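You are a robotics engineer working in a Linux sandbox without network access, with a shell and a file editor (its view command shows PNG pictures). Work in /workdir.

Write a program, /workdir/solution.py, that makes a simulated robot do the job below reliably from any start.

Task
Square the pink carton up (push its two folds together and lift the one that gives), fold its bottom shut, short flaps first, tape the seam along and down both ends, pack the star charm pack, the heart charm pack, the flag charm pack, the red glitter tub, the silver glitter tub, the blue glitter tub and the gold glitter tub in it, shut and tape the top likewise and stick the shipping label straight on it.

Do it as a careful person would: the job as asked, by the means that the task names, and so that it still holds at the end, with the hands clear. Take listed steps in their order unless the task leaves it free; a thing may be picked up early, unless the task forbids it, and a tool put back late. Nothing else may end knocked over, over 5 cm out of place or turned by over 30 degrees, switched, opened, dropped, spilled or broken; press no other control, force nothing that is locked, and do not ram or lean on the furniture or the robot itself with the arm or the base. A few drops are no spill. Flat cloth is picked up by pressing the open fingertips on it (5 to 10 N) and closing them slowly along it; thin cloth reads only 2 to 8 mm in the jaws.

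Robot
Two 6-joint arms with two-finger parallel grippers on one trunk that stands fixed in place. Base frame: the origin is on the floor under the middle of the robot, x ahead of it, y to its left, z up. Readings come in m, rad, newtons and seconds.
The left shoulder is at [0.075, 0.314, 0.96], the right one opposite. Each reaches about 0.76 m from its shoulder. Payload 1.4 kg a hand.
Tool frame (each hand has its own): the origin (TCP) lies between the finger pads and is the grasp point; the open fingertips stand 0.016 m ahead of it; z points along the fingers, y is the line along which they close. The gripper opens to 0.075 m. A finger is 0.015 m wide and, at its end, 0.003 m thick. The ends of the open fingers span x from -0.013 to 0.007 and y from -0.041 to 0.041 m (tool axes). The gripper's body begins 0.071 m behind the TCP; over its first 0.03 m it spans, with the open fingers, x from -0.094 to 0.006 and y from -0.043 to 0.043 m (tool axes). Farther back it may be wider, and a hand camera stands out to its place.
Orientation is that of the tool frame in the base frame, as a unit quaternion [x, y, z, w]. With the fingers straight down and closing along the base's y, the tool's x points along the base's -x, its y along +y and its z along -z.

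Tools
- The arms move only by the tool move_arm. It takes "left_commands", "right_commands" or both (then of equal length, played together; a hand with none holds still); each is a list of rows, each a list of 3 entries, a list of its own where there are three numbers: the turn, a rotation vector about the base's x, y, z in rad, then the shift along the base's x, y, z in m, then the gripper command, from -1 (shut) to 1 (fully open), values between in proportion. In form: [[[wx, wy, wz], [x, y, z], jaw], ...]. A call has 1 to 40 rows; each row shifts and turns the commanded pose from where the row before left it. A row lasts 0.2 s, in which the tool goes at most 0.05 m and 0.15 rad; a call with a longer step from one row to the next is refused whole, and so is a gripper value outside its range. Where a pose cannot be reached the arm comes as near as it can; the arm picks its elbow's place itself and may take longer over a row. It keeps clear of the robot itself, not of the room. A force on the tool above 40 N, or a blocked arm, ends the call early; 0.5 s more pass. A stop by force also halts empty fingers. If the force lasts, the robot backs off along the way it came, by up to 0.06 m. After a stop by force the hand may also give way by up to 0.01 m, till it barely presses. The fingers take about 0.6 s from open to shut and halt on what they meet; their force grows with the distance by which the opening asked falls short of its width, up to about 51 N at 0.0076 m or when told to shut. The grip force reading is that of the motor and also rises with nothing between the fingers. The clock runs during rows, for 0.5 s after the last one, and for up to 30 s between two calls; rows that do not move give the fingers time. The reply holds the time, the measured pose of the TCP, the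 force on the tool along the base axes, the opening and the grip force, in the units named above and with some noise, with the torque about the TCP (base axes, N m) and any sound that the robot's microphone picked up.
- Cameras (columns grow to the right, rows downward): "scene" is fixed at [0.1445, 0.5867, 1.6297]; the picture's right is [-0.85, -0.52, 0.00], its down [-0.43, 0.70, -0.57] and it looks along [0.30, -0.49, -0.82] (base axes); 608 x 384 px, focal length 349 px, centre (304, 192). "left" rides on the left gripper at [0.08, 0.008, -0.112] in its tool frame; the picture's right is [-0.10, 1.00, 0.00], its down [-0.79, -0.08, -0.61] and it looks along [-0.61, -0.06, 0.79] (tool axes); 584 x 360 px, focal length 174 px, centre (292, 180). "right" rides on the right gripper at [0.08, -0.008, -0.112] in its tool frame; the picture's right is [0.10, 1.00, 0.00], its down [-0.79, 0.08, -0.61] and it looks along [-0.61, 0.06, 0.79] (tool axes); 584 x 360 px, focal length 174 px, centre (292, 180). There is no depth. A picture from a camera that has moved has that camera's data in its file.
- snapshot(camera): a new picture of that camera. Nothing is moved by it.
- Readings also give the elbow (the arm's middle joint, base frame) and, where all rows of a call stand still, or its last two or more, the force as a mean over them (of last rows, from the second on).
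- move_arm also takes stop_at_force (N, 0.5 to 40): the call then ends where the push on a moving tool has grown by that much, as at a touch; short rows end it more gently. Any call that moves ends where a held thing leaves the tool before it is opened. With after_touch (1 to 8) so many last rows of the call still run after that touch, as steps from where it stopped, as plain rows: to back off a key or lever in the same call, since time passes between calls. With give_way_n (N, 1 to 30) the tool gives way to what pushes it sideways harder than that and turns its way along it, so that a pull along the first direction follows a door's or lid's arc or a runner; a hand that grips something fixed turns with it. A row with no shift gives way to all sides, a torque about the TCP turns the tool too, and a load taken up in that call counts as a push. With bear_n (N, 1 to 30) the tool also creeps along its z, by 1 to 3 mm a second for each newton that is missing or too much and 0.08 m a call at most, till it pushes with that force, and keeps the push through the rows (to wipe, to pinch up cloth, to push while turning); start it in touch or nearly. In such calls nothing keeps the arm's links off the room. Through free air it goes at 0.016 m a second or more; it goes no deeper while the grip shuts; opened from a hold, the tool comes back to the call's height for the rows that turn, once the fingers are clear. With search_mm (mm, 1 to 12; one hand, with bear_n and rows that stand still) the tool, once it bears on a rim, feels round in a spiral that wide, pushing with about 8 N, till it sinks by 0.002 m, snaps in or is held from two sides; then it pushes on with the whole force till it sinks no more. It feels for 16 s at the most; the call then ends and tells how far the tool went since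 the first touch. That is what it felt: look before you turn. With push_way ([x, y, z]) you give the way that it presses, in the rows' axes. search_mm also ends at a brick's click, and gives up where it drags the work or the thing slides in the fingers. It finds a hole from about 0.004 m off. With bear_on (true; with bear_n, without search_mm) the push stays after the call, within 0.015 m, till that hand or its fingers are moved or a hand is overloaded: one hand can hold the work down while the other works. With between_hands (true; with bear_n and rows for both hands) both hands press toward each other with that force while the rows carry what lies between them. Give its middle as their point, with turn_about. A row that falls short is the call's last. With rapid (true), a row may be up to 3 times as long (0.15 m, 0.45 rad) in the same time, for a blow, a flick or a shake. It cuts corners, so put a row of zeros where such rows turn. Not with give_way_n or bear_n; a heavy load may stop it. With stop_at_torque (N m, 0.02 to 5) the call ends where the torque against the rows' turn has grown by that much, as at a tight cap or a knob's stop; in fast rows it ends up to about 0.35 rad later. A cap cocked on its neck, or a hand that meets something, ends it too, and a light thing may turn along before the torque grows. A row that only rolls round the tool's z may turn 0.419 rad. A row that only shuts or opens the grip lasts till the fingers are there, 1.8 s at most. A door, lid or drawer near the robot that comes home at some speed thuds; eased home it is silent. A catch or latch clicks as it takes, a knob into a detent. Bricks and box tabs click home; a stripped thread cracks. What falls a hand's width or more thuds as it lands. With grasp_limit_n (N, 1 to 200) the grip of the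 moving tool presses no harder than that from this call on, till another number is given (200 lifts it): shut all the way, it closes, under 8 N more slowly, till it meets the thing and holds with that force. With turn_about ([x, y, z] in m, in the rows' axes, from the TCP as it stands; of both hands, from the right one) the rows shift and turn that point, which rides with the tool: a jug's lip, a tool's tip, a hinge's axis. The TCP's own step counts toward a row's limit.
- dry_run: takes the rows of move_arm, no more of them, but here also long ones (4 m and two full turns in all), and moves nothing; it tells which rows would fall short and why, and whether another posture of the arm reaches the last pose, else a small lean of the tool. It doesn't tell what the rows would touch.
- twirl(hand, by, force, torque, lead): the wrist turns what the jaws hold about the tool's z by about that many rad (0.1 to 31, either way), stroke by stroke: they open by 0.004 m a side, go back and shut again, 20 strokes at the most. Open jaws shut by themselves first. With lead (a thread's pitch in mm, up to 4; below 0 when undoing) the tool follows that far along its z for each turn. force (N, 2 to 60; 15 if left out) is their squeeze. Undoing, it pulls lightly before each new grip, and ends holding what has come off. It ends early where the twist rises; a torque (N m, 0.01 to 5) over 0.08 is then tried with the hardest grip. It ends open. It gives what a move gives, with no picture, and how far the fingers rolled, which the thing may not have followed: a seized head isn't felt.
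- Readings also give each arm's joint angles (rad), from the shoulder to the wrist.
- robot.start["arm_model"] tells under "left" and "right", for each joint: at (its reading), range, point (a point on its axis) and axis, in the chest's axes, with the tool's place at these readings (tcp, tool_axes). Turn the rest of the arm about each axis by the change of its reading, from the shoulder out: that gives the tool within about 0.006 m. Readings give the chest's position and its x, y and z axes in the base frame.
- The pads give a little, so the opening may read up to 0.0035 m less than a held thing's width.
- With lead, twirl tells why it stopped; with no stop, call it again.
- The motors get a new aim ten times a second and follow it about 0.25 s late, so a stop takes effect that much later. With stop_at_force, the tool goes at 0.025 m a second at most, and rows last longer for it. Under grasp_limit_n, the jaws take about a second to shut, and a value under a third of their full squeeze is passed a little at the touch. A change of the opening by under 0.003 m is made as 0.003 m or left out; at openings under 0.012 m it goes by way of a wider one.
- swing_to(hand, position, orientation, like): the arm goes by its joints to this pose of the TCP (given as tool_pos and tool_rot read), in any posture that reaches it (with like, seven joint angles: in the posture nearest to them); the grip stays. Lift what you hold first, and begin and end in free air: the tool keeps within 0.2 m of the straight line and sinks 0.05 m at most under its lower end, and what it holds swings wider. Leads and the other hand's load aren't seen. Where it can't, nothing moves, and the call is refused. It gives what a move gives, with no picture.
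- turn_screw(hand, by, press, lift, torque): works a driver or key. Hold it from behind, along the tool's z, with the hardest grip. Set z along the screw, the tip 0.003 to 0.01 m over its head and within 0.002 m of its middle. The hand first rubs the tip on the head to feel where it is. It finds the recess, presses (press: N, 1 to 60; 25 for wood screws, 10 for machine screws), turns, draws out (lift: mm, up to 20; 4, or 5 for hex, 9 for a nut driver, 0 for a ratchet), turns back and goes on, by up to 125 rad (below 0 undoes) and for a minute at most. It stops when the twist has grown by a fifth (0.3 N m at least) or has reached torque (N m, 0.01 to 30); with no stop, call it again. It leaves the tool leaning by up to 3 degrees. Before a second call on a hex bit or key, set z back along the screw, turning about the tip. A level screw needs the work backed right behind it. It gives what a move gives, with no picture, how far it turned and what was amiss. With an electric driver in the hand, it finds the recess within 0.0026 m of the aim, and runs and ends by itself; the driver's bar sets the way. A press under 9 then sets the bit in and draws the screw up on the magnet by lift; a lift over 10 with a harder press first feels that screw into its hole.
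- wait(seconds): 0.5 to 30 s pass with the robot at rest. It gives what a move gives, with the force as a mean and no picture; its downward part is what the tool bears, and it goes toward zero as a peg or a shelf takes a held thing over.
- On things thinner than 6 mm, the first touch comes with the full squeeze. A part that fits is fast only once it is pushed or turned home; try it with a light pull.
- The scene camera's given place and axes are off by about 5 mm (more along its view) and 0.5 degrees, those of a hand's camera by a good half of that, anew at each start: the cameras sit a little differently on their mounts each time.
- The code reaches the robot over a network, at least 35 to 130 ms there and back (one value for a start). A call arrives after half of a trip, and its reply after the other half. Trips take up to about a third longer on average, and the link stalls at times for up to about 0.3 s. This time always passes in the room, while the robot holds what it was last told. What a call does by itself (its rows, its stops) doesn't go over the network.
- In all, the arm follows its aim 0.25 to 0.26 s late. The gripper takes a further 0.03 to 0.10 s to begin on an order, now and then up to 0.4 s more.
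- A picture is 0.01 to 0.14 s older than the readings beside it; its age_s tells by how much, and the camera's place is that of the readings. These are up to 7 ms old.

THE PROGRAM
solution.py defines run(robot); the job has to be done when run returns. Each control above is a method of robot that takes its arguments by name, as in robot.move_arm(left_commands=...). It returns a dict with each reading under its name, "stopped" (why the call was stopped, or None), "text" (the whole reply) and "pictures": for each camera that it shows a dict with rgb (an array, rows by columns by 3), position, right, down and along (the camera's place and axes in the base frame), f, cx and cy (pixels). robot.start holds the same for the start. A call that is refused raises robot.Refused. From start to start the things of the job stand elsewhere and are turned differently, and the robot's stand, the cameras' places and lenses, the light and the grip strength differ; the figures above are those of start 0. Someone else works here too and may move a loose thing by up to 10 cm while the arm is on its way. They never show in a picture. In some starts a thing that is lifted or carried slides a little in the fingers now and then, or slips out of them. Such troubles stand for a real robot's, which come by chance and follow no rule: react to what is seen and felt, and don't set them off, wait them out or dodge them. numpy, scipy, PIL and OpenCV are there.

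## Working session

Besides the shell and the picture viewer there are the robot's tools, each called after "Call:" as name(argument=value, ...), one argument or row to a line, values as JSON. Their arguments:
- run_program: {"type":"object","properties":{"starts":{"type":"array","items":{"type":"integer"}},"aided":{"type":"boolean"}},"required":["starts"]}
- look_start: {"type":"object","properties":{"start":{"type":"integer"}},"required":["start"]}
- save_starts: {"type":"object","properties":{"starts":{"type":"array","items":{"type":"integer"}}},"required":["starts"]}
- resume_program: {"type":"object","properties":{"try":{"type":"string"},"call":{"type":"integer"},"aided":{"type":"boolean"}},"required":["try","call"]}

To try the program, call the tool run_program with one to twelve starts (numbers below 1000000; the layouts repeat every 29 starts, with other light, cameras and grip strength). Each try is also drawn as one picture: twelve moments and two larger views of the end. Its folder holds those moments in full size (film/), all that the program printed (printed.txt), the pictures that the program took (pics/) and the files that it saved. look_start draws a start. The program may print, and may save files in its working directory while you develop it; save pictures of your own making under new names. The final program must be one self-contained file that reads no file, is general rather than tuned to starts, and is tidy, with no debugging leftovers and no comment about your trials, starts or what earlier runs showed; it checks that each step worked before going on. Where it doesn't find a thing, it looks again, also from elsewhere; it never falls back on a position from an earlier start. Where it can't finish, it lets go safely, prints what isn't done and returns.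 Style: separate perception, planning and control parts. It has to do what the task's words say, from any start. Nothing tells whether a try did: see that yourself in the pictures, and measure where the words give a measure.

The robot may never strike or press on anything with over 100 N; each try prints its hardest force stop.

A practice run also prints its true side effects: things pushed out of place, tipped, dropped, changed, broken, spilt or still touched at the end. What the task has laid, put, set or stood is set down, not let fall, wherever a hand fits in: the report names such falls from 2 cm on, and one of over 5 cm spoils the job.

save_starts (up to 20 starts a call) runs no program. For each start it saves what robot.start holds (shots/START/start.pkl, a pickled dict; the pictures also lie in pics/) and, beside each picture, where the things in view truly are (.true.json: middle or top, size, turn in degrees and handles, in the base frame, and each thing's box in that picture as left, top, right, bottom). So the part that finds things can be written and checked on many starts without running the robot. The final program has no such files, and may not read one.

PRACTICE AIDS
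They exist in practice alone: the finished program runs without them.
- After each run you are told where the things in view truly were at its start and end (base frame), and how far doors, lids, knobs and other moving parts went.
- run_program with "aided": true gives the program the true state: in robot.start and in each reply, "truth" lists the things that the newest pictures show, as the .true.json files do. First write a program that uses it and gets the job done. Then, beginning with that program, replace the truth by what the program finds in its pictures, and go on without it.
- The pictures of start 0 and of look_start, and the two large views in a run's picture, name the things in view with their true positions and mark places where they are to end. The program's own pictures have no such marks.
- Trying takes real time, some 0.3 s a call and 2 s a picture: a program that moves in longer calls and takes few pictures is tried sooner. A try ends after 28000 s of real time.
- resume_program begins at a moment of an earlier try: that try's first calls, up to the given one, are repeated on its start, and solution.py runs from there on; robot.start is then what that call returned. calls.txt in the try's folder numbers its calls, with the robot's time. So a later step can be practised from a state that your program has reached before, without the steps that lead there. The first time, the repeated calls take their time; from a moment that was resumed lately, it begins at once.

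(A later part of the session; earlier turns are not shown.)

```bash
cd /workdir; cat prog/l_tape.py prog/z_job.py prog/k_turn.py
```

```text
from k_turn import *

# ---------------------------------------------------------------------------------------------------------------------
# Control: taping
# ---------------------------------------------------------------------------------------------------------------------


class Taper(Worker):
    """Tapes the seam of the end that is up: the right hand rolls the gun, the left one holds the carton.

    The tape is heard to rip as it unrolls, and to snap where a strip ends. `whole` is set once one is laid in a piece.
    """

    FORCE, EASED = 5.5, 4.8

    def __init__(self, rig, eyes, gunner, folder, turner):
        super().__init__(rig, eyes)
        self.gunner, self.folder, self.turner = gunner, folder, turner
        self.seam, self.stops, self.whole = None, 0, False

    def tool(self, station, out=0.0):
        return self.seam.gun(station, out) @ self.gunner.held

    def gun(self):
        return self.rig.pose("right") @ inv(self.gunner.held)

    def go_on(self, motion):
        """Repeats a motion that is stopped, a few times in all, as the tape ties the gun to the carton till it is cut."""
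        while True:
            try:
                return motion()
            except Trouble:
                self.stops += 1
                if self.stops > 3 or not self.gunner.holds():
                    raise

    def glide(self, station, out):
        self.go_on(lambda: self.rig.track({"right": self.tool(station, out)}, speed=0.05))

    def press(self, station, force):
        self.go_on(lambda: self.rig.move({"right": (self.tool(station), -force * self.seam.normal(station))}, speed=0.05))

    def roll(self, stations, force=FORCE, gain=0.0):
        """Leads the roller through stations with an even force. It can be steered only where it rolls along the top."""
        for station in stations:
            self.press(station, force)
            self.seam.feel(station, self.gun())
            self.rig.hands["right"].aim = self.tool(station)
            self.rig.correct("right", gain=gain)

    def prepare(self):
        """Takes the gun to the far end of the carton, and shuts the flaps."""
        scene, gunner = self.scene, self.gunner
        if not Seam(scene.carton).within_reach():
            self.turner.swivel(SLANT - 2)
        self.go({"left": vantage("left", scene.carton, scene.solids())})
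        gunner.take_for_taping(scene.working_room())
        self.go({"right": Seam(scene.carton).gun(Seam.READY) @ gunner.held})
        gunner.gauge()
        self.eyes.carton(scene.carton, ["left"], lean=2)
        self.folder.hold_shut()
        self.seam, self.stops = Seam(scene.carton), 0

    def start(self):
        """Presses the tape's end on the far wall and rolls up it, harder each time till the tape has taken."""
        rig = self.rig
        rig.track({"right": [self.tool(Seam.READY), self.tool(Seam.START, 0.015)]}, speed=0.1)
        rig.move({"left": -14 * Z})
        for force in (self.FORCE, 7, 8.5):
            self.glide(Seam.START, 0.006)
            self.roll([Seam.START] * 2, force)
            rig.heard = ""
            self.roll(Seam.RISE, force)
            if "rip" in rig.heard:
                return
            self.glide(Seam.RISE[-1], 0.012)
        raise Trouble("the tape doesn't take")

    def steady(self):
        """Takes the left fingers off the flaps, which the tape now holds, and bears down beside the tape's way."""
        rig, carton = self.rig, self.scene.carton
        rig.relax("left")
        rig.move({"left": [astride(carton, 90, 0.02)[0], (steadying(carton, 0.025), SHUT)]}, speed=0.12)
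        rig.correct("left")
        rig.move({"left": [steadying(carton, 0.002), (steadying(carton), -18 * Z)]}, speed=0.05)
        rig.correct("left", gain=0.5)

    def round_edge(self):
        """Draws the roller clear of the near edge, off which the soft wrist would snap, and presses it on just below."""
        def below(margin):
            return self.seam.miss(Seam.UNDER, self.gun())[2] < margin

        self.press(Seam.BRINK, 0.25 * self.FORCE)
        for out in (0.01, 0.016, 0.022):
            self.glide(Seam.BEYOND, out)
            self.glide(Seam.UNDER, out)
            if below(0.007):
                self.glide(Seam.UNDER, 0.004)
                self.roll([Seam.UNDER], self.EASED)
                if below(0.009):
                    return
            self.rig.relax("right")
        raise Trouble("the roller doesn't get round the edge")

    def lay_strip(self):
        self.prepare()
        rig = self.rig
        self.start()
        self.roll(Seam.CREST)
        self.roll(Seam.ONSET, gain=0.5)
        self.go_on(self.steady)
        self.roll(Seam.RUN, gain=0.5)
        self.round_edge()
        self.roll(Seam.FALL[:1], self.EASED)
        torn, rig.heard = "snap" in rig.heard, ""
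        for last in Seam.FALL[1:] + Seam.CUT:
            self.roll([last], self.EASED)
            if "snap" in rig.heard:
                break
        rig.relax()
        rig.move({"right": self.tool(last, 0.02)}, speed=0.06)
        above = shifted(self.tool(last, 0.03), 0.09 * Z)
        rig.move({"left": steadying(self.scene.carton, 0.05), "right": [above, shifted(above, vec(0, -0.13, 0.02))]}, speed=0.15)
        expect("snap" in rig.heard, "the tape was not cut")
        expect(not torn, "the tape tore on the way")
        self.whole = True

    def tape(self):
        if not self.whole:
            self.lay_strip()
            self.gunner.put(self.gunner.berth)
        carton = self.eyes.carton(self.scene.carton, lean=2)
        self.whole = False
        expect(min(tape_cover(self.eyes.latest, carton)) > 0.7, "the tape doesn't lie along the seam and down the wall")
from n_label import *

# ---------------------------------------------------------------------------------------------------------------------
# The job
# ---------------------------------------------------------------------------------------------------------------------


class Job:
    ATTEMPTS = 3

    def __init__(self, robot):
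        optics = Optics(robot.start["pictures"], {hand: read_pose(robot.start, hand) for hand in HANDS})
        self.rig = Rig(robot, optics.biases)
        self.eyes = Eyes(self.rig, optics)
        self.porter, self.gunner, self.folder, self.turner, self.labeller = (
            skill(self.rig, self.eyes) for skill in (Porter, Gunner, Folder, Turner, Labeller))
        self.taper = Taper(self.rig, self.eyes, self.gunner, self.folder, self.turner)
        self.packer = Packer(self.rig, self.eyes, self.porter)
        self.troubles = Trouble, robot.Refused

    def steps(self):
        return [("find the things", self.eyes.survey),
                ("lay the gun aside", self.gun_aside),
                ("make room", self.make_room),
                ("square the carton up", self.folder.square),
                ("stand it bottom up", self.folder.stand),
                ("fold the bottom's short flaps", self.folder.fold_short_flaps),
                ("start the bottom's first long flap", self.folder.start_long_flap),
                ("fold the bottom's long flaps", self.folder.fold_long_flaps),
                ("tape the bottom", self.taper.tape),
                ("lay the carton on its side", self.turner.lay_down),
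                ("stand it upright", self.folder.stand),
                ("open its top wide", self.packer.flare),
                *((f"pack {count} of the goods", partial(self.packer.pack, count)) for count in range(1, len(GOODS) + 1)),
                ("fold the top's short flaps", self.folder.fold_short_flaps),
                ("start the top's first long flap", self.folder.start_long_flap),
                ("fold the top's long flaps", self.folder.fold_long_flaps),
                ("tape the top", self.taper.tape),
                ("put the gun back", self.gunner.put_back),
                ("stick the label on", self.labeller.stick),
                ("smooth the label down", self.labeller.smooth)]

    def keep_out(self):
        scene = self.eyes.scene
        flat = squaring_place(scene)
        return scene.working_room() + Folds(flat).room() + ([flat.solid()] if apart(flat, scene.carton) else [])

    def gun_aside(self):
        self.gunner.make_room(self.keep_out())

    def make_room(self):
        self.porter.make_room(self.keep_out())

    def let_go(self):
        """Draws the hands back from their work and puts down what they hold; returns the hands that are free."""
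        porter, gunner = self.porter, self.gunner
        porter.back_off(porter.take_stock() + gunner.take_stock() + self.labeller.take_stock())
        if porter.burden:
            porter.set_down(*porter.burden)
        if gunner.held is not None:
            gunner.put(gunner.berth)
        return [hand for hand in HANDS if hand not in self.labeller.take_stock()]

    def recover(self):
        """After a step has gone wrong, frees the hands and sees how things stand."""
        hands = self.let_go()
        if self.eyes.scene is not None:
            self.eyes.carton_anew(hands)
            if self.eyes.scene.gun is None:
                self.eyes.gun()

    def persist(self, step):
        for attempt in range(1, self.ATTEMPTS + 1):
            try:
                if attempt > 1:
                    self.recover()
                return step()
            except self.troubles as trouble:
                if attempt == self.ATTEMPTS:
                    raise
                print(f"Trying again: {trouble}.")

    def withdraw(self, unfinished):
        for _ in range(self.ATTEMPTS):
            try:
                if unfinished:
                    self.let_go()
                return self.rig.travel(REST, UNSURVEYED if self.eyes.scene is None else self.eyes.scene.solids())
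            except self.troubles as trouble:
                print(f"While withdrawing: {trouble}.")

    def run(self):
        steps = self.steps()
        while steps:
            try:
                self.persist(steps[0][1])
            except self.troubles as trouble:
                print(f"Giving up: {trouble}. Not done: {'; '.join(words for words, _ in steps)}.")
                break
            steps.pop(0)
        self.withdraw(unfinished=bool(steps))


def run(robot):
    Job(robot).run()
from j_folds import *

# ---------------------------------------------------------------------------------------------------------------------
# Control: turning the carton over
# ---------------------------------------------------------------------------------------------------------------------


class Turner(Worker):
    """Pinches the carton between both hands to turn it round on the table, and to lay it on its side.

    From the yaw HANDOVER on, the right hand can get at the carton's farther end.
    """

    FORCE, HANDOVER = 12.0, -57.0

    def close(self, pinch):
        rig, carton = self.rig, self.scene.carton
        ready = {hand: T for hand, (T, _) in pinch.poses(carton, 0.025).items()}
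        self.go({hand: shifted(T, 0.05 * Z) for hand, T in ready.items()}, SHUT)
        expect(self.eyes.carton_stayed(*HANDS), "the carton has moved")
        rig.track(ready, speed=0.1)
        rig.track({hand: T for hand, (T, _) in pinch.poses(carton, 0.006).items()}, speed=0.06)
        pinch.half += self.lead(pinch.poses(carton))

    def lead(self, *stages, down=0.0, speed=0.08):
        """Takes the pinch through stages; returns how much farther apart than planned each hand stays."""
        rig = self.rig
        rig.move({hand: [(stage[hand][0], -self.FORCE * stage[hand][1] - down * Z) for stage in stages] for hand in HANDS},
                 speed=speed, turn=0.5)
        wider = np.mean([rig.lag(hand) @ stages[-1][hand][1] for hand in HANDS])
        expect(abs(wider) < 0.014, "the carton has slipped from between the hands")
        for hand, (T, normal) in stages[-1].items():
            rig.hands[hand].aim = shifted(T, wider * normal)
        rig.correct(*HANDS, gain=0.6)
        return wider

    def part(self, stage):
        self.rig.relax()
        self.rig.move({hand: [shifted(T, 0.004 * normal), shifted(T, 0.03 * normal), shifted(T, 0.04 * normal + 0.06 * Z)]
                       for hand, (T, normal) in stage.items()}, speed=0.1)

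    def drag(self, pinch, goal):
        carton, self.scene.becoming = self.scene.carton, (goal,)
        for shares in ((0.15, 0.3), (0.5, 0.7), (0.85, 1.0)):
            self.lead(*(pinch.poses(partway(carton, goal, s)) for s in shares), down=0.7)
        self.scene.carton = goal

    def swivel(self, yaw):
        """Turns the carton that stands at a slant, and draws it onto the bench."""
        scene, pinch = self.scene, Pinch(ends=False)
        self.close(pinch)
        self.drag(pinch, replace(scene.carton, place=scene.bench() - [0.01, 0], yaw=yaw))
        self.part(pinch.poses(scene.carton))
        expect(self.eyes.carton(scene.carton, lean=2, loose=scene.carton.loose()).yaw < yaw + 6, "the carton did not turn")

    def lay_down(self):
        """Lays the carton on its side, with its open top toward the robot."""
        scene, pinch = self.scene, Pinch(ends=True)
        if not scene.carton.standing:
            return
        if scene.carton.yaw > self.HANDOVER + 6:
            self.swivel(self.HANDOVER)
        self.close(pinch)
        self.drag(pinch, replace(scene.carton, place=scene.bench(), yaw=ACROSS))
        carton, tilt = scene.carton, Pinch.CARRIED
        lying = Carton(vec(max(0.48, scene.front + 0.17), carton.place[1]), ACROSS, -carton.lean, standing=False, floored=True)
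        foot = replace(carton, place=lying.place - (WALL / 2 + FLAP + SHORT / 2 + BOARD) * vec(-sin(ACROSS), cos(ACROSS)))
        scene.becoming = foot, lying
        self.lead(pinch.poses(carton, lift=0.025), speed=0.05)
        for s in (1 / 3, 2 / 3, 1):
            self.lead(pinch.poses(partway(carton, foot, s), tilt=s * tilt, lift=0.018))
        self.lead(pinch.poses(foot, tilt=tilt), speed=0.04)
        for tilts in ((52, 58), (65, 72), (79, 85), (90,)):
            self.lead(*(pinch.poses(foot, tilt=tilt) for tilt in tilts), down=1.5, speed=0.05)
        self.part(pinch.poses(foot, tilt=90))
        self.eyes.carton(lying, lean=3)
```

```bash
cd /workdir; cat prog/i_carry.py prog/h_eyes.py
```

```text
from h_eyes import *

# ---------------------------------------------------------------------------------------------------------------------
# Control: taking things up and setting them down
# ---------------------------------------------------------------------------------------------------------------------


class Worker:
    """What all the skills share: the arms, the cameras and what is known of the table."""

    def __init__(self, rig, eyes):
        self.rig, self.eyes = rig, eyes

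    @property
    def scene(self):
        return self.eyes.scene

    def go(self, goals, jaw=None):
        self.rig.travel(goals, self.scene.solids(), jaw)
        self.rig.correct(*goals)

    def descend(self, hand, T):
        self.rig.track({hand: blend(T, hover(T), 0.35)}, speed=0.15)
        self.rig.track({hand: shifted(T, 0.005 * Z)}, speed=0.06)
        self.rig.move({hand: T}, speed=0.04)

    def grip(self, hand, jaw, low, high, what):
        self.rig.move({hand: jaw}, hold=3)
        expect(low < self.rig.opening(hand) < high, f"the {hand} hand missed {what}")

    def let_go(self, hand, jaw, away):
        self.rig.hands[hand].carry()
        self.rig.relax(hand)
        self.rig.move({hand: jaw}, hold=2)
        self.rig.move({hand: away}, speed=0.15)

    def back_off(self, keep):
        """Draws both hands back from their work; fingers that grip something open first, but for those that are to keep it."""
        rig = self.rig
        rig.slacken()
        for hand in HANDS:
            if hand not in keep and jaw_for(rig.opening(hand) - 0.001) > rig.hands[hand].jaw:
                rig.move({hand: jaw_for(rig.opening(hand) + 0.02)}, hold=2)
        top = TABLE + 0.1 if self.scene is None else self.scene.carton.solid().corners()[:, 2].max() + 0.04
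        rig.move({hand: retreat(hand, rig.aim(hand), top) for hand in HANDS}, speed=0.08)


class Porter(Worker):
    """Carries the goods about. `burden` is the hand, the thing as it stood and the grasp, while one is held."""

    burden = None

    def take(self, hand, kind, choose):
        """Lifts a thing in the grasp that choose(thing) gives; returns the thing as it stood, and the grasp."""
        for _ in range(4):
            thing = self.scene.goods[kind]
            T, value = choose(thing)
            expect(value > BRUSHING, f"the {kind.name} can't be reached")
            self.go({hand: hover(T)}, jaw_for(opening_for(thing)))
            seen = self.eyes.thing(hand, thing)
            if seen is None:
                self.eyes.goods([kind])
                continue
            self.scene.goods[kind] = seen
            if np.linalg.norm(seen.place - thing.place) < 0.015 and abs(seen.yaw - thing.yaw) < 12:
                break
        else:
            raise Trouble(f"the {kind.name} is not where it was seen")
        T = upright(seen.place, seen.yaw) @ inv(upright(thing.place, thing.yaw)) @ T
        self.descend(hand, T)
        width = 2 * kind.half
        del self.scene.goods[kind]
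        self.grip(hand, jaw_for(width - 0.0055), width - 0.0045, width + 0.005, f"the {kind.name}")
        self.rig.hands[hand].carry([(0, 0, 0.002, 1.3 * kind.half)], 0.3)
        self.burden = hand, seen, T
        self.rig.move({hand: blend(T, hover(T), 0.7)}, speed=0.15)
        return seen, T

    def holds(self):
        hand, thing, _ = self.burden
        return self.rig.opening(hand) > 2 * thing.kind.half - 0.0045

    def unload(self):
        """Makes sure that the thing is still in the fingers as these are about to let it go."""
        hand, thing, _ = self.burden
        expect(self.holds(), f"the {thing.kind.name} has slipped out")
        self.rig.hands[hand].carry()
        self.burden = None

    def set_down(self, hand, thing, T):
        self.go({hand: blend(T, hover(T), 0.7)})
        self.descend(hand, T)
        self.unload()
        self.scene.goods[thing.kind] = thing
        self.let_go(hand, jaw_for(opening_for(thing)), hover(T))
        seen = self.eyes.thing(hand, thing)
        if seen is None:
            self.eyes.goods([thing.kind])
        else:
            self.scene.goods[thing.kind] = seen

    def take_stock(self):
        """The hands that still hold a thing. One that has slipped out over the open carton has dropped into it."""
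        if self.burden and not self.holds():
            (hand, thing, _), carton = self.burden, self.scene.carton
            self.rig.hands[hand].carry()
            self.burden = None
            if carton.floored and (abs(apply(inv(carton.frame()), self.rig.pose(hand)[:3, 3])[:2]) < vec(LONG, SHORT) / 2).all():
                self.scene.packed += (thing.kind,)
        return [self.burden[0]] if self.burden else []

    def reach_for(self, kind, keep_out, nested):
        """The hand that can take a thing, once any other goods that hinder it are out of the way; else None."""
        scene, thing = self.scene, self.scene.goods[kind]
        for without in ([kind], GOODS)[:2 - nested]:
            options = {hand: best_grasp(hand, thing, scene.solids("table", *without)) for hand in HANDS}
            hand = "left" if options["left"][1] > 0.35 else max(HANDS, key=lambda name: options[name][1])
            if options[hand][1] > (BRUSHING if without is GOODS else 0):
                break
        else:
            return None
        if without is GOODS:
            needed = swept(hand, [options[hand][0]], opening_for(thing))
            for other in list(scene.goods.values()):
                if other.kind != kind and clearance(footprint(other), needed) < 0:
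                    self.shift(other.kind, other.place, keep_out + needed, nested=True)
        return hand if best_grasp(hand, thing, scene.solids("table", kind))[1] > BRUSHING else None

    def shift(self, kind, wanted, keep_out, fits=lambda thing: 1.0, nested=False):
        """Sets a thing down on the table as near as can be to the place wanted; tells whether any place fitted."""
        scene, hand = self.scene, self.reach_for(kind, keep_out, nested)
        thing, solids = scene.goods[kind], scene.solids("table", kind)
        places = free_places(thing, scene, wanted, keep_out)
        if hand is None or best_release(hand, thing, best_grasp(hand, thing, solids)[0], places, solids, fits)[0] is None:
            return False
        self.go({OTHER[hand]: REST[OTHER[hand]]})
        thing, T = self.take(hand, kind, lambda thing: best_grasp(hand, thing, scene.solids("table", kind)))
        there, release = best_release(hand, thing, T, places, solids, fits)
        self.set_down(hand, *((thing, T) if there is None else (there, release)))
        return True

    def put_by(self, kind, keep_out):
        """Sets a thing down behind the handover, where it is easily got at later."""
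        return self.shift(kind, self.scene.handover() + [0.13, 0.05], keep_out, partial(access, scene=self.scene))

    def clear(self, keep_out, *but):
        """Moves the goods out of the given solids, the leftmost first, as far as that can be done."""
        for _ in range(2 * len(GOODS)):
            inside = [thing for thing in self.scene.goods.values() if thing.kind not in but and clearance(footprint(thing), keep_out) < 0]
            if not any(self.put_by(thing.kind, keep_out) for thing in sorted(inside, key=lambda thing: -thing.place[1])):
                break

    def hand_over(self, kind, keep_out, fits):
        """Clears the handover and sets a thing down there, in two goes if one grasp won't do."""
        spot = self.scene.handover()
        self.clear(keep_out + [Solid(upright(spot, 0), (-0.1, -0.08, 0), (0.065, 0.07, 0.1))], kind)
        if not self.shift(kind, spot, keep_out, fits) and self.shift(kind, spot, keep_out):
            self.shift(kind, spot, keep_out, fits)

    def make_room(self, keep_out):
        """Moves the goods out of the way, and also those that the standing carton would cut off."""
        scene = self.scene
        if scene.missing():
            self.eyes.goods(scene.missing())
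        self.clear(keep_out)
        for kind in GOODS:
            thing = scene.goods[kind]
            if (access(thing, scene) < 0.1 or clearance(footprint(thing), keep_out) < 0) and not self.put_by(kind, keep_out):
                self.hand_over(kind, keep_out, partial(access, scene=scene))
        expect(min(clearance(footprint(thing), keep_out) for thing in scene.goods.values()) > -0.015, "the goods stay in the way")


class Gunner(Worker):
    """Handles the tape gun with the right hand.

    `held` is the tool's pose in the gun's frame; `berth` is where the gun was last taken up, `home` where it first was.
    """

    held = berth = home = None

    def way_to(self, *poses):
        return max((15, 28, 0, 42, 51), key=lambda pitch: min(gun_merit(G, pitch, self.scene) for G in poses))

    def take(self, way):
        scene, grip = self.scene, gun_grip(way)
        for _ in range(4):
            before = scene.gun
            self.go({"right": hover(before @ grip)}, jaw_for(0.06))
            self.eyes.gun(before)
            if gap(scene.gun, before)[0] < 0.015:
                break
        else:
            raise Trouble("the tape gun is not where it was seen")
        seen = scene.gun
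        if gap(self.rig.aim("right"), hover(seen @ grip))[0] > 0.03:
            self.go({"right": hover(seen @ grip)}, jaw_for(0.06))
        self.descend("right", seen @ grip)
        self.grip("right", SHUT, Gun.WIDTH - 0.006, Gun.WIDTH + 0.005, "the tape gun")
        self.hold(shifted(grip, (inv(seen) @ self.rig.pose("right") - grip)[:3, 3] * [1, 0, 1]))
        scene.gun, self.berth = None, seen
        self.home = seen if self.home is None else self.home
        self.rig.move({"right": shifted(seen @ grip, 0.04 * Z)}, speed=0.1)

    def hold(self, held, share=1.0):
        self.held = held
        self.rig.hands["right"].carry(Gun.spheres(inv(held)), share * Gun.WEIGHT, *apply(inv(held), [Gun.BALANCE, Gun.ROLLER]))

    def take_for_taping(self, keep_out):
        """Takes the gun up the other way round, after turning it on the table if it doesn't lie handily for that."""
        scene = self.scene
        if gun_merit(scene.gun, "taping", scene) < 0.3:
            berth = gun_berth(scene, self.way_to(scene.gun), True, keep_out)
            expect(berth is not None, "there is no room to turn the tape gun")
            self.carry_to(berth)
        self.take("taping")

    def holds(self):
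        return self.rig.opening("right") > Gun.WIDTH - 0.006

    def take_stock(self):
        """The hands that still hold the gun."""
        if self.held is not None and not self.holds():
            self.rig.hands["right"].carry()
            self.held = None
        return [] if self.held is None else ["right"]

    def gauge(self):
        """Sees with the hand's own camera just how the gun sits in the fingers."""
        expect(self.holds(), "the tape gun has slipped out")
        view = self.eyes.view("right")
        T = view.pose @ inv(self.rig.hands["right"].bias.mount)
        G = gun_in_hand(view, T @ inv(self.held))
        expect(G is not None, "the tape gun has turned in the fingers")
        self.hold(inv(G) @ T)

    def put(self, G):
        T = G @ self.held
        self.go({"right": shifted(T, 0.04 * Z)})
        self.rig.track({"right": shifted(T, 0.012 * Z)}, speed=0.08)
        self.hold(self.held, 0.4)
        self.rig.move({"right": T}, speed=0.03, hold=1)
        self.hold(self.held, 0.0)
        self.rig.relax("right")
        self.rig.move({"right": T})
        self.held, self.scene.gun = None, G
        self.let_go("right", jaw_for(0.06), hover(T))
        self.eyes.gun(G)

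    def carry_to(self, G):
        self.take(self.way_to(self.scene.gun, G))
        self.put(G)

    def put_back(self):
        for _ in range(3):
            distance, angle = gap(self.scene.gun, self.home)
            if distance < 0.02 and angle < np.radians(12):
                return
            self.carry_to(self.home)
        raise Trouble("the tape gun is not back in its place")

    def make_room(self, keep_out):
        """Lays the gun out of the way; if it can be done, so that it is ready for taping."""
        scene = self.scene
        if clearance(Gun.spheres(scene.gun), keep_out) < 0:
            way = self.way_to(scene.gun)
            berth = gun_berth(scene, way, True, keep_out)
            berth = gun_berth(scene, way, False, keep_out) if berth is None else berth
            expect(berth is not None, "there is no room for the tape gun")
            self.carry_to(berth)
from g_rig import *

# ---------------------------------------------------------------------------------------------------------------------
# Looking: moving the cameras to where they can see, and keeping the scene up to date
# ---------------------------------------------------------------------------------------------------------------------

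GOODS_AREA, LABEL_AREA, GUN_AREA = ((0.22, -0.35), (0.8, 0.45)), ((0.45, -0.2), (0.85, 0.35)), ((0.25, -0.85), (0.78, -0.25))


class Eyes:
    def __init__(self, rig, optics):
        self.rig, self.optics, self.scene, self.latest = rig, optics, None, []

    def view(self, camera, hide_loads=True):
        arms = np.vstack([self.rig.spheres(hand, hide_loads) for hand in HANDS if hand != camera])
        return self.optics.view(camera, self.rig.snapshot(camera), self.rig.opening(camera) if camera in HANDS else 0, arms)

    def tour(self, hand, poses, solids):
        views = []
        for T in poses:
            self.rig.travel({hand: T}, solids, OPEN)
            views.append(self.view(hand))
        self.rig.travel({hand: REST[hand]}, solids)
        return views

    def survey(self):
        """Calibrates the arms on the flat carton and finds everything."""
        self.rig.travel(REST, UNSURVEYED, OPEN)
        views = [self.view("scene")]
        for hand, above in zip(HANDS, (OVER_GOODS, OVER_GUN)):
            views += self.tour(hand, [ARMS[hand].pose(vec(*q)) for q in CALIBRATION[hand]] + above, UNSURVEYED)
        guess = search_carton(views[:1], Carton(vec(0.45, -0.18), -90, 88, standing=False), 0.18, 30)
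        carton, agreement = self.optics.calibrate(views, fit_carton(views[:1], guess, 0, 0)[0])
        expect(agreement > 0.7, "the flat carton is not found")
        self.rig.set_biases(self.optics.biases)
        gun, score = find_gun(views, *GUN_AREA)
        expect(score > 0.5, "the tape gun is not found")
        label, score = find_thing(views, LABEL, *LABEL_AREA)
        expect(score > 0.5, "the shipping label is not found")
        goods = find_goods(views, GOODS, *GOODS_AREA, [label.place])
        known = [carton.solid(), *Gun.solids(gun), *feeder(label), *(thing.solid() for thing in goods.values())]
        front, side, clutter = survey_table(views, known)
        self.scene = Scene(carton, goods, gun, label, front, clutter + feeder(label), side)

    def carton(self, guess, hands=HANDS, lean=6.0, loose=()):
        """Looks at the carton with the fixed camera and from the given hands, which go to where they see it well.

        `loose` names the flaps whose angles are to be measured.
        """
        scene = self.scene
        scene.carton, scene.becoming = guess, (scene.carton, *scene.becoming)[:4]
        self.rig.travel({hand: vantage(hand, guess, scene.solids()) for hand in hands}, scene.solids())
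        views = self.latest = [self.view(camera) for camera in ("scene", *hands)]
        doubts = [12 if side in loose else 2 for side in SIDES]
        carton, fit = fit_carton(views, guess, lean, doubts)
        if fit.agreement < 0.75:
            other = fit_carton(views, search_carton(views, guess, 0.12, 30), lean, doubts)
            carton, fit = max((carton, fit), other, key=lambda found: found[1].count)
        for again in (True, False):
            fitted, carton = carton, carton.folded(**{side: flap_angle(views, carton, side) for side in loose})
            if not again or max(abs(np.subtract(carton.flaps, fitted.flaps))) < 9:
                break
            carton, fit = fit_carton(views, carton, lean, 2)
        expect(fit.agreement > 0.45, "the carton is not seen as it should be")
        scene.carton, scene.becoming = carton, ()
        return carton

    def carton_anew(self, hands):
        """Finds the carton wherever it has got to, in whichever of its possible shapes."""
        scene = self.scene
        self.rig.travel({hand: REST[hand] for hand in hands}, scene.solids() + [shape.solid() for shape in scene.becoming])
        views = [self.view(camera) for camera in ("scene", *hands)]
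        found = [fit_carton(views, guess, 12, [12 if side in shape.loose() else 1 for side in SIDES])
                 for shape in (scene.carton, *scene.becoming) for guess in (shape, search_carton(views, shape, 0.12, 45))]
        best = max(found, key=lambda option: option[1].count * option[1].agreement)[0]
        self.carton(best, hands, lean=8, loose=best.loose())

    def glance(self, *hands):
        """The carton as seen from where the hands are now, or None if it isn't about where it was."""
        carton, fit = fit_carton([self.view(camera) for camera in ("scene", *hands)], self.scene.carton, 0, 3)
        return carton if fit.agreement > 0.5 else None

    def carton_stayed(self, *hands):
        carton = self.glance(*hands)
        return carton is not None and np.linalg.norm(carton.place - self.scene.carton.place) < 0.012

    def goods(self, kinds):
        """Looks the table over for goods whose place is not known."""
        scene = self.scene
        for kind in kinds:
            scene.goods.pop(kind, None)
        self.rig.travel(REST, scene.solids())
        views = [self.view("scene")]
        for hand, poses in (("left", OVER_GOODS), ("right", [vantage("right", scene.carton, scene.solids())])):
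            views += self.tour(hand, [T for T in poses if merit(hand, [T], scene.solids(), 0.075) > 0.5], scene.solids())
            for view in views:
                view.hide(scene.carton.parts(), margin=2)
            taken = [thing.place for thing in (scene.label, *scene.goods.values())]
            scene.goods.update(find_goods(views, [kind for kind in kinds if kind not in scene.goods], *GOODS_AREA, taken))
            if all(kind in scene.goods for kind in kinds):
                return
        raise Trouble("not all the goods are found")

    def inside(self, kinds):
        """Those of the goods that are seen to stand in the open carton."""
        carton, solids = self.scene.carton, self.scene.solids()
        self.rig.travel({"left": REST["left"], "right": over_carton("right", carton, solids)}, solids, OPEN)
        taken = [Stowage.way(carton, kind)[-1][:2, 3] for kind in self.scene.packed]
        views, span = [self.view("right")], vec(0.07, 0.1)
        return [kind for kind in kinds if find_thing(views, kind, carton.place - span, carton.place + span, taken, TABLE + Stowage.FLOOR)[1] > 0.55]

    def thing(self, hand, thing):
        """A thing as a hand above it sees it: about where it was, unless it plainly stands farther off; or None."""
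        views, taken = [self.view(hand)], [other.place for other in self.scene.goods.values() if other.kind != thing.kind]
        seen, score = find_thing(views, thing.kind, thing.place - 0.02, thing.place + 0.02, taken)
        if score < 0.75 and (moved := find_thing(views, thing.kind, thing.place - 0.11, thing.place + 0.11, taken))[1] > 0.8:
            seen, score = moved
        turn = wrap(seen.yaw - thing.yaw, thing.kind.symmetry) if thing.kind.symmetry else 0.0
        return replace(seen, yaw=thing.yaw + turn) if score > 0.52 else None

    def gun(self, guess=None):
        """Looks for the gun: first under the right hand if it is thought to lie there, then all over its side of the table."""
        scene = self.scene
        gun = None if guess is None else gun_near(self.view("right"), guess)
        if gun is None:
            gun, score = find_gun(self.tour("right", OVER_GUN, scene.solids()), *GUN_AREA)
            expect(score > 0.5, "the tape gun is not found")
        scene.gun = gun

    def label(self):
        """Looks closely at the label on its feeder, and farther round if it isn't there."""
        scene = self.scene
        target = vec(*scene.label.place, TABLE + LABEL.height)
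        options = [eye(target, 0.23, pointing(yaw, pitch)) for pitch in (30, 40, 50) for yaw in (-15, -30)]
        self.rig.travel({"left": max(options, key=lambda T: merit("left", [T], scene.solids(), 0.075, 0.03))}, scene.solids(), OPEN)
        label, score = find_thing([self.view("left")], LABEL, scene.label.place - 0.02, scene.label.place + 0.02)
        if score < 0.5:
            label, score = find_thing([self.view("scene"), *self.tour("left", OVER_GOODS, scene.solids())], LABEL, *LABEL_AREA)
        expect(score > 0.5, "the shipping label is not found")
        scene.label = label

    def label_on_feeder(self):
        """Tells whether the left hand, which is above the dark feeder, still sees white on it."""
        view, label = self.view("left"), self.scene.label
        rgb, seen = view.lookup(apply(upright(label.place, wrap(label.yaw, 180)), grid((0, -0.022), (0.04, 0.024), LABEL.height, 0.004)))
        return seen.any() and (rgb[seen].min(1) > 0.7 * view.table_grey()).mean() > 0.5

    def label_on(self, carton):
        """The label on the carton's top as the latest views of the carton show it, or None."""
        place = Sticker.place(carton)[:3, 3]
        label, score = find_thing(self.latest, LABEL, place[:2] - 0.02, place[:2] + 0.02, base=place[2] - LABEL.height)
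        return label if score > 0.5 else None
```

```bash
cd /workdir; sed -n 1,125p prog/d_finders.py; cat fa3.py; cat ed.py
```

```text
from c_sight import *
from scipy.linalg import block_diag

# ---------------------------------------------------------------------------------------------------------------------
# Perception: calibrating the arms on the flat carton, and finding the things of the job
# ---------------------------------------------------------------------------------------------------------------------


def spread(*deviations):
    return np.diag(np.hstack(deviations) ** 2)


class Optics:
    """Knows where the cameras truly are, and turns pictures into views."""

    # The readings are close to the truth in the middle of the work space; most of their error is in the wrist.
    MIDDLE = vec(0.05, 0.62, 1.52, 0.98, 1.53, 0.2)
    OFFSETS, OFFSET_SPREAD = vec(0, 0.009, 0.006, 0, 0, 0), vec(0.01, 0.007, 0.009, 0.045, 0.03, 0.045)

    def __init__(self, pictures, tools):
        self.given = {hand: inv(tools[hand]) @ camera_pose(pictures[hand]) for hand in HANDS}
        self.biases = {hand: self.bias(hand, np.r_[self.OFFSETS, np.zeros(9)]) for hand in HANDS}
        self.scene = np.eye(4)

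    def bias(self, hand, values):
        arm = ARMS[hand]
        error = arm.pose(self.MIDDLE + values[:6] + arm.sag(self.MIDDLE))[:3, 3] - arm.pose(self.MIDDLE)[:3, 3]
        return Bias(arm, self.given[hand] @ twist(values[9:]), values[:6], values[6:9] - error)

    def view(self, camera, picture, opening, arms):
        """`arms` are spheres round those parts of the robot that may be in the way."""
        view = View(camera, picture)
        self.place(view)
        view.hide_balls(arms)
        if camera in HANDS:
            view.hide(hand_parts(opening), view.pose @ inv(self.biases[camera].mount))
        return view

    def place(self, view):
        if view.camera in HANDS:
            bias = self.biases[view.camera]
            view.pose = bias.true(view.given @ inv(self.given[view.camera])) @ bias.mount
        else:
            view.pose = view.given @ self.scene

    def fit_mount(self, hand, views):
        """The camera's place on the tool, from the outline of the open fingers."""
        bare = [view.above_row(205) for view in views if view.camera == hand]
        fingers = {"black": finger_parts(0.075)}
        return fit_outline(lambda x: (fingers, [self.given[hand] @ twist(x)] * len(bare)), np.zeros(6),
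                           spread([0.003] * 3, [0.004] * 3), bare, (14, 7, 3, 2), (1e-5, 1e-5))

    def calibrate(self, views, carton):
        """Fits the errors of both arms and all cameras to many views of the flat carton."""
        start = [*carton.place, np.radians(carton.yaw), *np.zeros(6)]
        priors = [spread(0.02, 0.02, 0.05, 0.005, 0.005, 0.008, [0.009] * 3)]
        for hand in HANDS:
            mount = self.fit_mount(hand, views)
            start += [*self.OFFSETS, 0, 0, 0, *mount.values]
            priors += [spread(self.OFFSET_SPREAD, [0.0025] * 3), mount.covariance + spread([0.001] * 3, [0.005] * 3)]
        joints = {}
        for view in views:
            if view.camera in HANDS:
                q = ARMS[view.camera].solve(view.given @ inv(self.given[view.camera]))[0]
                joints[view] = q + ARMS[view.camera].sag(q)

        def model(x):
            self.biases = {hand: self.bias(hand, values) for hand, values in zip(HANDS, x[9:].reshape(2, 15))}
            self.scene, poses = twist(x[3:9]), []
            for view in views:
                bias = self.biases.get(view.camera)
                poses.append(shifted(bias.arm.pose(joints[view] + bias.offsets), bias.shift) @ bias.mount if bias
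                             else view.given @ self.scene)
            return {"lit pink": replace(carton, place=x[:2], yaw=np.degrees(x[2])).upper_face()}, poses

        fit = fit_outline(model, np.array(start), block_diag(*priors), views, (30, 30, 20, 12, 7, 4, 3, 3))
        for view, pose in zip(views, model(fit.values)[1]):
            view.pose = pose
        return replace(carton, place=fit.values[:2], yaw=np.degrees(fit.values[2])), fit.agreement


def find_thing(views, kind, low, high, taken=(), base=TABLE):
    """The best match for a kind of thing within an area, and its score."""
    def yaws(first, last, step):
        return np.arange(first, last, step) if kind.symmetry else [0.0]

    height, margin = base + kind.height, kind.half + 0.015
    plan = Plan(views, np.subtract(low, margin), np.add(high, margin), height, 0.002)
    place, yaw, _ = plan.match(kind.zones, kind.shape, yaws(-kind.symmetry / 2, kind.symmetry / 2, 9), taken)
    plan = Plan(views, place - margin - 0.025, place + margin + 0.025, height, 0.001)
    place, yaw, score = plan.match(kind.zones, kind.shape, yaws(yaw - 9, yaw + 10, 1.5), taken)
    return Thing(kind, place, yaw), score


def find_goods(views, kinds, low, high, taken):
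    """Those of the goods that are found in an area; the silver tub comes last, as the other tubs' rims resemble it."""
    found = {}
    for kind in sorted(kinds, key=lambda kind: "silver" in kind.name):
        thing, score = find_thing(views, kind, low, high, taken + [other.place for other in found.values()])
        if score > 0.62:
            found[kind] = thing
    return found


def search_carton(views, guess, span, turn):
    """The place and yaw, roughly, at which the carton's shape covers the most pink and the least else."""
    masks = []
    for view in views:
        pink = view.layer("pink")[0] * view.clear
        masks.append(cv2.resize(2 * pink - view.clear, None, fx=0.25, fy=0.25, interpolation=cv2.INTER_AREA) / (pink.sum() + 500))
    best = -np.inf, guess
    for yaw in guess.yaw + np.arange(-turn, turn + 1, 7.5):
        corners = np.vstack(replace(guess, yaw=yaw).parts())
        for shift in grid((-span, -span), (span + 0.001, span + 0.001), 0.0, 0.02).reshape(-1, 3):
            score = 0
            for view, mask in zip(views, masks):
                hull = cv2.convexHull((view.project(corners + shift).clip(-2e4, 2e4) * 4).astype(np.int32))
                score += mask[cv2.fillConvexPoly(np.zeros(mask.shape, np.uint8), hull, 1, shift=4) > 0].sum()
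            if score > best[0]:
                best = score, replace(guess, place=guess.place + shift[:2], yaw=yaw)
    return best[1]


def fit_carton(views, guess, lean=6.0, flaps=15.0):
    """The carton that fits the pink outline best; lean and flaps tell how far those may be from the guess."""
import pickle,numpy as np
D=pickle.load(open('/tmp/curves.pkl','rb'))
D=[d for d in D if not(d[2] in('left','right') and d[3]>85)]
def test(name,f,show=False,sides=('near','far')):
    errs=[];marg=[]
    for run,k,side,t,g,fit,A,out in D:
        if side not in sides: continue
        s=f(A,out,g); a=A[s.argmax()]-2; errs.append(a-t); near=abs(A-2-t)<9; marg.append(s[near].max()-s[~near].max())
        if show and (abs(a-t)>7 or marg[-1]<4): print('   ',run,k,side,'true',t,'guess',round(g),'fit',round(fit),'got',a,'margin %.1f'%marg[-1],'per view',[round(float((((e-0.3)*(c&~h)).sum(1))[near].max()),1) for e,c,h,p,q in out],[round(float((((e-0.3)*(c&~h)).sum(1))[np.where(~near,s,-99).argmax()]),1) for e,c,h,p,q in out],A[np.where(~near,s,-99).argmax()])
    e=abs(np.array(errs)); print(name,'bad',(e>7).sum(),'of',len(e),'rms %.2f'%np.sqrt((e[e<=7]**2).mean()),'margins',np.round(np.percentile(marg,[1,3,5,10,50]),1))
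test('old',lambda A,o,g:sum(((e-0.3)*c).sum(1) for e,c,h,p,q in o))
for b in (0.3,0.4):
  for w in (0,1): test(f'occl b{b} pink{w}',lambda A,o,g:sum(((e-b)*(c&~h)).sum(1)-w*((1-p)*q).sum(1) for e,c,h,p,q in o))
test('best',lambda A,o,g:sum(((e-0.3)*(c&~h)).sum(1)-0.5*((1-p)*q).sum(1) for e,c,h,p,q in o),True)
from scipy.ndimage import maximum_filter1d as mf
print()
def variant(b,w,n,occl,lam=0):
    def f(A,o,g):
        S=[((e-b)*(c&~(h&occl))).sum(1)-w*((1-p)*q).sum(1) for e,c,h,p,q in o]
        return sum(mf(s,n) for s in S)+0.3*sum(S)-lam*np.clip(abs(A-2-g)/25,0,1)
    return f
for sides in (('near','far'),('left','right')):
  for occl in (False,True):
    for b,w,n in ((0.3,0,5),(0.4,0,5),(0.4,1,5),(0.4,1,7),(0.5,1,5)):
        test(f'{sides[0]} occl {occl} b{b} w{w} n{n}',variant(b,w,n,occl),sides=sides)
test('x',variant(0.4,1,5,False),True)
def sub(f,*pairs):
    f='/workdir/prog/'+f if '/' not in f else f
    s=open(f).read()
    for a,b in pairs:
        assert a in s,(f,a[:70]); s=s.replace(a,b)
    open(f,'w').write(s)
def between(f,a,b,new):
    f='/workdir/prog/'+f if '/' not in f else f
    s=open(f).read(); i=s.index(a); j=s.index(b,i+1) if b else len(s)
    open(f,'w').write(s[:i]+new+s[j:])
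```

```bash
cd /workdir; sed -n 125,219p prog/d_finders.py; sed -n 1,130p prog/b_things.py | grep -v '^$' | sed -n 1,125p
```

```text
    """The carton that fits the pink outline best; lean and flaps tell how far those may be from the guess."""
    def carton(x):
        return replace(guess, place=x[:2], yaw=np.degrees(x[2]), lean=np.degrees(x[3]), flaps=tuple(np.degrees(x[4:])))

    start = np.r_[guess.place, np.radians([guess.yaw, guess.lean, *guess.flaps])]
    prior = spread(0.02, 0.02, np.radians([8, lean, *np.broadcast_to(flaps, 4)]) + 1e-4)
    poses = [view.pose for view in views]
    fit = fit_outline(lambda x: ({"pink": carton(x).parts()}, poses), start, prior, views, (20, 14, 9, 6, 4, 3), (0.0015, 0.004))
    return carton(fit.values), fit


def flap_angle(views, carton, side):
    """The angle at which the edges of a flap, whose cut faces stand out pale, lie best on edges in the pictures."""
    half, angles = (LONG if side in HANDS else SHORT) / 2 - SLOT, np.arange(-45, 96, 1.5)
    edges = [(x, 0, FLAP) for x in np.linspace(0.004 - half, half - 0.004, 30)]
    edges += [(x, BOARD / 2, z) for x in (-half, half) for z in np.linspace(0.025, FLAP - 0.004, 8)]
    points, score = np.array([apply(carton.flap(side, angle), edges) for angle in angles]), 0
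    for view in views:
        pixels = view.project(points)
        score = score + ((sample(view.edges(), pixels) - 0.3) * (sample(view.clear, pixels) > 0.99)).sum(1)
    return angles[score.argmax()] - 2


def tape_cover(views, carton):
    """The share of the seam, and that of the upper part of the near wall, that is seen to be under tape."""
    seam = [(x, y, BOARD / 2) for x in np.linspace(-0.1, 0.1, 21) for y in (-0.004, 0.004)]
    tail = [(-LONG / 2 - BOARD, 0, -z) for z in np.linspace(0.008, 0.032, 7)]
    shares = []
    for points, normal in ((seam, Z), (tail, -X)):
        facing = [view for view in views if (apply(inv(carton.frame()), view.pose[:3, 3]) - points[0]) @ normal > 0.03]
        taped = [sample(view.layer("orange")[0], view.project(apply(carton.frame(), points))) > 0.5 for view in facing]
        shares.append(np.any(taped, 0).mean() if facing else 1.0)
    return shares


def fit_gun(views, guess):
    """The pose of the gun on the table, from the outlines of its roll and handle."""
    prior, poses = spread(0.012, 0.012, 1e-4, 1e-4, 1e-4, 0.12), [view.pose for view in views]
    return guess @ twist(fit_outline(lambda x: (Gun.parts(guess @ twist(x)), poses), np.zeros(6), prior, views, (14, 9, 6, 4, 3)).values)


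def gun_near(view, guess):
    """The pose of the gun if a view shows it about where it is thought to lie, else None."""
    G = fit_gun([view], fit_gun([view], guess))
    coloured = np.maximum(view.layer("orange")[0], view.layer("blue")[0])
    masks = [view.silhouette([apply(inv(view.pose) @ G, part)]) * view.clear for part in (Gun.ROLL, Gun.HANDLE)]
    return G if all((mask * coloured).sum() > share * mask.sum() > 50 for mask, share in zip(masks, (0.4, 0.78))) else None


def gun_in_hand(view, guess):
    """The pose of the gun in the fingers, between which it may have slid and turned, from its roll's core; or None."""
    def pose(x):
        return guess @ frame(Gun.GRIP) @ twist(x) @ frame(-Gun.GRIP)

    fit = fit_outline(lambda x: ({"deep blue": [apply(pose(x), Gun.CORE)]}, [view.pose]), np.zeros(6),
                      spread(0.008, 0.002, 0.003, 1e-3, 0.04, 1e-3), [view], (40, 30, 20, 14, 9, 6, 4, 3))
    return pose(fit.values) if fit.agreement > 0.5 else None


def find_gun(views, low, high):
    """The pose of the gun lying anywhere in an area, and the score of the match."""
    roll, score = find_thing(views, ROLL, low, high)
    plan = Plan(views, roll.place - 0.22, roll.place + 0.22, Gun.HEIGHT + 0.01, 0.003)
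    handle = np.array([(x, Gun.GRIP[1], 0) for x in np.linspace(-0.14, -0.04, 12)])
    poses = [upright(roll.place, yaw, Gun.HEIGHT) @ frame(-Gun.HUB) for yaw in range(-180, 180, 2)]
    pixels = (np.array([apply(G, handle)[:, :2] for G in poses]) - plan.points[0, 0, :2]) / plan.step
    blue = sample(cv2.GaussianBlur(plan.layer("blue"), (0, 0), 2), pixels[..., ::-1]).mean(1)
    return fit_gun(views, poses[blue.argmax()]), min(score, 2 * blue.max())


TABLE_AREA = (0.17, -0.95), (0.9, 0.6)


def survey_table(views, known):
    """The x of the table's front edge, the y of its left one, and boxes round what stands on it besides the known solids."""
    plan = Plan(views, *TABLE_AREA, TABLE, 0.004)
    wood = plan.layer("wood")[:, 70:-70].mean(1)
    front = plan.points[np.flatnonzero(wood[:80] > 0.5 * wood.max()).max(), 0, 0] + plan.step
    strip = np.log(plan.rgb[abs(plan.points[:, 0, 0] - front - 0.18) < 0.15] + 0.03)
    step = np.linalg.norm(np.median(strip[:, 2:] - strip[:, :-2], 0), axis=1)
    side = plan.points[0, 1 + (step * (plan.points[0, 1:-1, 1] > 0.25)).argmax(), 1]
    cover = np.minimum(plan.layer("not table"), Plan(views, *TABLE_AREA, TABLE + 0.05, plan.step).layer("not table"))
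    taken = (cv2.blur(cover, (3, 3)) > 0.4) & (abs(plan.points[..., 0] - front - 0.225) < 0.205) & (plan.points[..., 1] < side)
    for solid in known:
        taken &= solid.distance(plan.points) > 0.012 + min(0.06, 1.1 * (solid.corners()[:, 2].max() - TABLE))
    taken = cv2.morphologyEx(np.uint8(taken), cv2.MORPH_CLOSE, np.ones((3, 3)))
    count, labels = cv2.connectedComponents(cv2.morphologyEx(taken, cv2.MORPH_OPEN, np.ones((5, 5))))
    solids = []
    for blob in (plan.points[labels == label] for label in range(1, count)):
        low, size = blob.min(0), np.ptp(blob, axis=0)
        if size[1] > 0.3 and low[0] > front + 0.3:
            solids.append(Solid(frame(low, rot(Y, 18)), (0, 0, 0), (0.1, size[1], 0.31)))
        elif len(blob) > 80:
            solids.append(Solid(frame(low), (0, 0, 0), size + (0.075 if low[1] > 0 else 0.1) * Z))
    return front, side, solids
from a_geometry import *
# ---------------------------------------------------------------------------------------------------------------------
# Models of the robot's hands and of the things of the job
# ---------------------------------------------------------------------------------------------------------------------
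TIP = vec(0.0, 0.0, 0.016)
TIP_CORNERS = block((-0.008, -0.003, 0.016), (0.007, 0.003, 0.016))[::2]
HAND_BALLS = np.array([*((x, y, -0.08, 0.027) for x in (-0.074, -0.016) for y in (-0.026, 0.026)), (-0.044, 0.0, -0.105, 0.045),
                       (-0.044, 0.0, -0.14, 0.043), (0.03, 0.0, -0.125, 0.022), (0.085, 0.0, -0.12, 0.028)])
FINGER_BALLS = np.array([(-0.002, -0.002, 0.009, 0.008), (-0.008, -0.005, -0.008, 0.014), (-0.02, -0.004, -0.03, 0.023),
                         (-0.047, 0.001, -0.052, 0.02)])
def balls(hand, q, opening, load=()):
    """Spheres (x, y, z, radius) that wrap a forearm, its hand and what it carries."""
    _, elbow, pitch, centre, T = ARMS[hand].links(q)
    fingers = [(FINGER_BALLS + [0, opening / 2, 0, 0]) * [1, side, 1, 1] for side in (1, -1)]
    local = np.vstack([HAND_BALLS, *fingers, np.reshape(load, (-1, 4))])
    arm = [[*(elbow + s * (pitch - elbow)), 0.045] for s in np.linspace(0, 1, 5)] + [[*centre, 0.045]]
    return np.vstack([np.column_stack([apply(T, local[:, :3]), local[:, 3]]), arm])
def finger_parts(opening):
    """The two fingers as a camera sees them, each in two convex pieces, in the tool's frame."""
    def section(depth, thickness):
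        return block((-0.008 - 0.93 * depth, 0.0006, 0.016 - depth), (0.004, thickness, 0.016 - depth))[::2]
    tip, middle, root = section(0, 0.003), section(0.025, 0.0077), section(0.062, 0.023)
    return [(np.vstack(ends) + Y * opening / 2) * [1, side, 1] for side in (1, -1) for ends in ((tip, middle), (middle, root))]
def hand_parts(opening):
    roots = [block((-0.07, opening / 2, -0.072), (0.0, opening / 2 + 0.024, -0.046)) * [1, side, 1] for side in (1, -1)]
    body = [block((-0.094, -0.05, -0.095), (-0.004, 0.05, -0.062)), block((-0.075, -0.03, -0.15), (-0.01, 0.03, -0.09))]
    return finger_parts(opening) + roots + body
class Solid:
    """A box-shaped obstacle between two corners given in a frame."""
    def __init__(self, T, low, high):
        self.pose, self.back, self.low, self.high = T, inv(T), np.array(low, float), np.array(high, float)
    def corners(self):
        return apply(self.pose, block(self.low, self.high))
    def distance(self, points):
        p = apply(self.back, points)
        beyond = np.maximum(self.low - p, p - self.high)
        return np.linalg.norm(np.maximum(beyond, 0), axis=-1) + np.minimum(beyond.max(-1), 0)
LONG, SHORT, WALL, FLAP, BOARD, SLOT = 0.22, 0.15, 0.102, 0.076, 0.0037, 0.003
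SIDES = ("left", "right", "near", "far")
@dataclass(frozen=True)
class Carton:
    """The carton. Its frame lies in the rim of the end being worked on, x along the long walls, z out of that end.
    Standing, that end is up and `place` is under its middle; lying, it faces the robot at a yaw of -90 and `place`
    is the middle of the lower wall. `lean` is how far the short walls are from square, nearly 90 when it is flat.
    """
    place: tuple
    yaw: float
    lean: float = 0.0
    standing: bool = True
    floored: bool = False
    flaps: tuple = (0.0, 0.0, 0.0, 0.0)
    def folded(self, **angles):
        return replace(self, flaps=tuple(angles.get(side, angle) for side, angle in zip(SIDES, self.flaps)))
    def angle(self, side):
        return self.flaps[SIDES.index(side)]
    def loose(self):
        """The flaps that are in sight and free to spring."""
        if not self.standing or min(self.flaps) > 80:
            return ()
        return HANDS if min(self.angle("near"), self.angle("far")) > 80 else SIDES
    def across(self):
        return vec(sin(self.lean), cos(self.lean), 0)
    def depth(self):
        return WALL + (BOARD / 2 if self.floored else FLAP)
    def frame(self):
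        if self.standing:
            return upright(self.place, self.yaw, TABLE + self.depth())
        lower = upright(self.place, self.yaw, TABLE + BOARD) @ frame(R=rot(X, 90))
        return lower @ frame(self.across() * SHORT / 2 + Z * WALL / 2)
    def hinge(self, side):
        """The frame of a wall's upper hinge in the carton's own: y out of the wall, z along the open flap."""
        sign = 1 if side in ("left", "far") else -1
        if side in ("left", "right"):
            return frame(sign * (self.across() * SHORT / 2 + BOARD / 2 * Y), axes(Z, y=sign * Y))
        normal = sign * np.cross(self.across(), Z)
        return frame(sign * LONG / 2 * X + BOARD / 2 * normal - 0.004 * Z, axes(Z, y=normal))
    def flap(self, side, angle=None):
        """The frame of a flap folded inward by an angle: y out of its outer face, z from its hinge to its edge."""
        return self.frame() @ self.hinge(side) @ frame(R=rot(X, self.angle(side) if angle is None else angle))
    def parts(self):
        """The corners of the walls, of the flaps at the working end and of those at the other, four of each."""
        walls, upper, lower, whole = [], [], [], self.frame()
        for side, angle in zip(SIDES, self.flaps):
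            hinge = whole @ self.hinge(side)
            half, height = (LONG / 2, WALL) if side in ("left", "right") else (SHORT / 2, WALL - 0.008)
            flap = block((SLOT - half, -BOARD / 2, 0), (half - SLOT, BOARD / 2, FLAP))
            walls.append(apply(hinge, block((-half, -BOARD / 2, -height), (half, BOARD / 2, 0))))
            upper.append(apply(hinge @ frame(R=rot(X, angle)), flap))
            lower.append(apply(hinge @ frame(-height * Z, rot(X, 90 if self.floored else 180)), flap))
        return walls + upper + lower
    def upper_face(self):
        """The faces that are up while the carton lies flat."""
        return [part[[2, 3, 6, 7]] for part in self.parts()[::2]]
    def solid(self):
        """A box round the carton; a little wider where it stands open, as a hand may catch under a flap."""
        points = apply(inv(self.frame()), np.vstack(self.parts()))
        margin = vec(0.012, 0.012, 0) * (min(self.flaps) < -20)
        return Solid(self.frame(), points.min(0) - margin, points.max(0) + margin)
```

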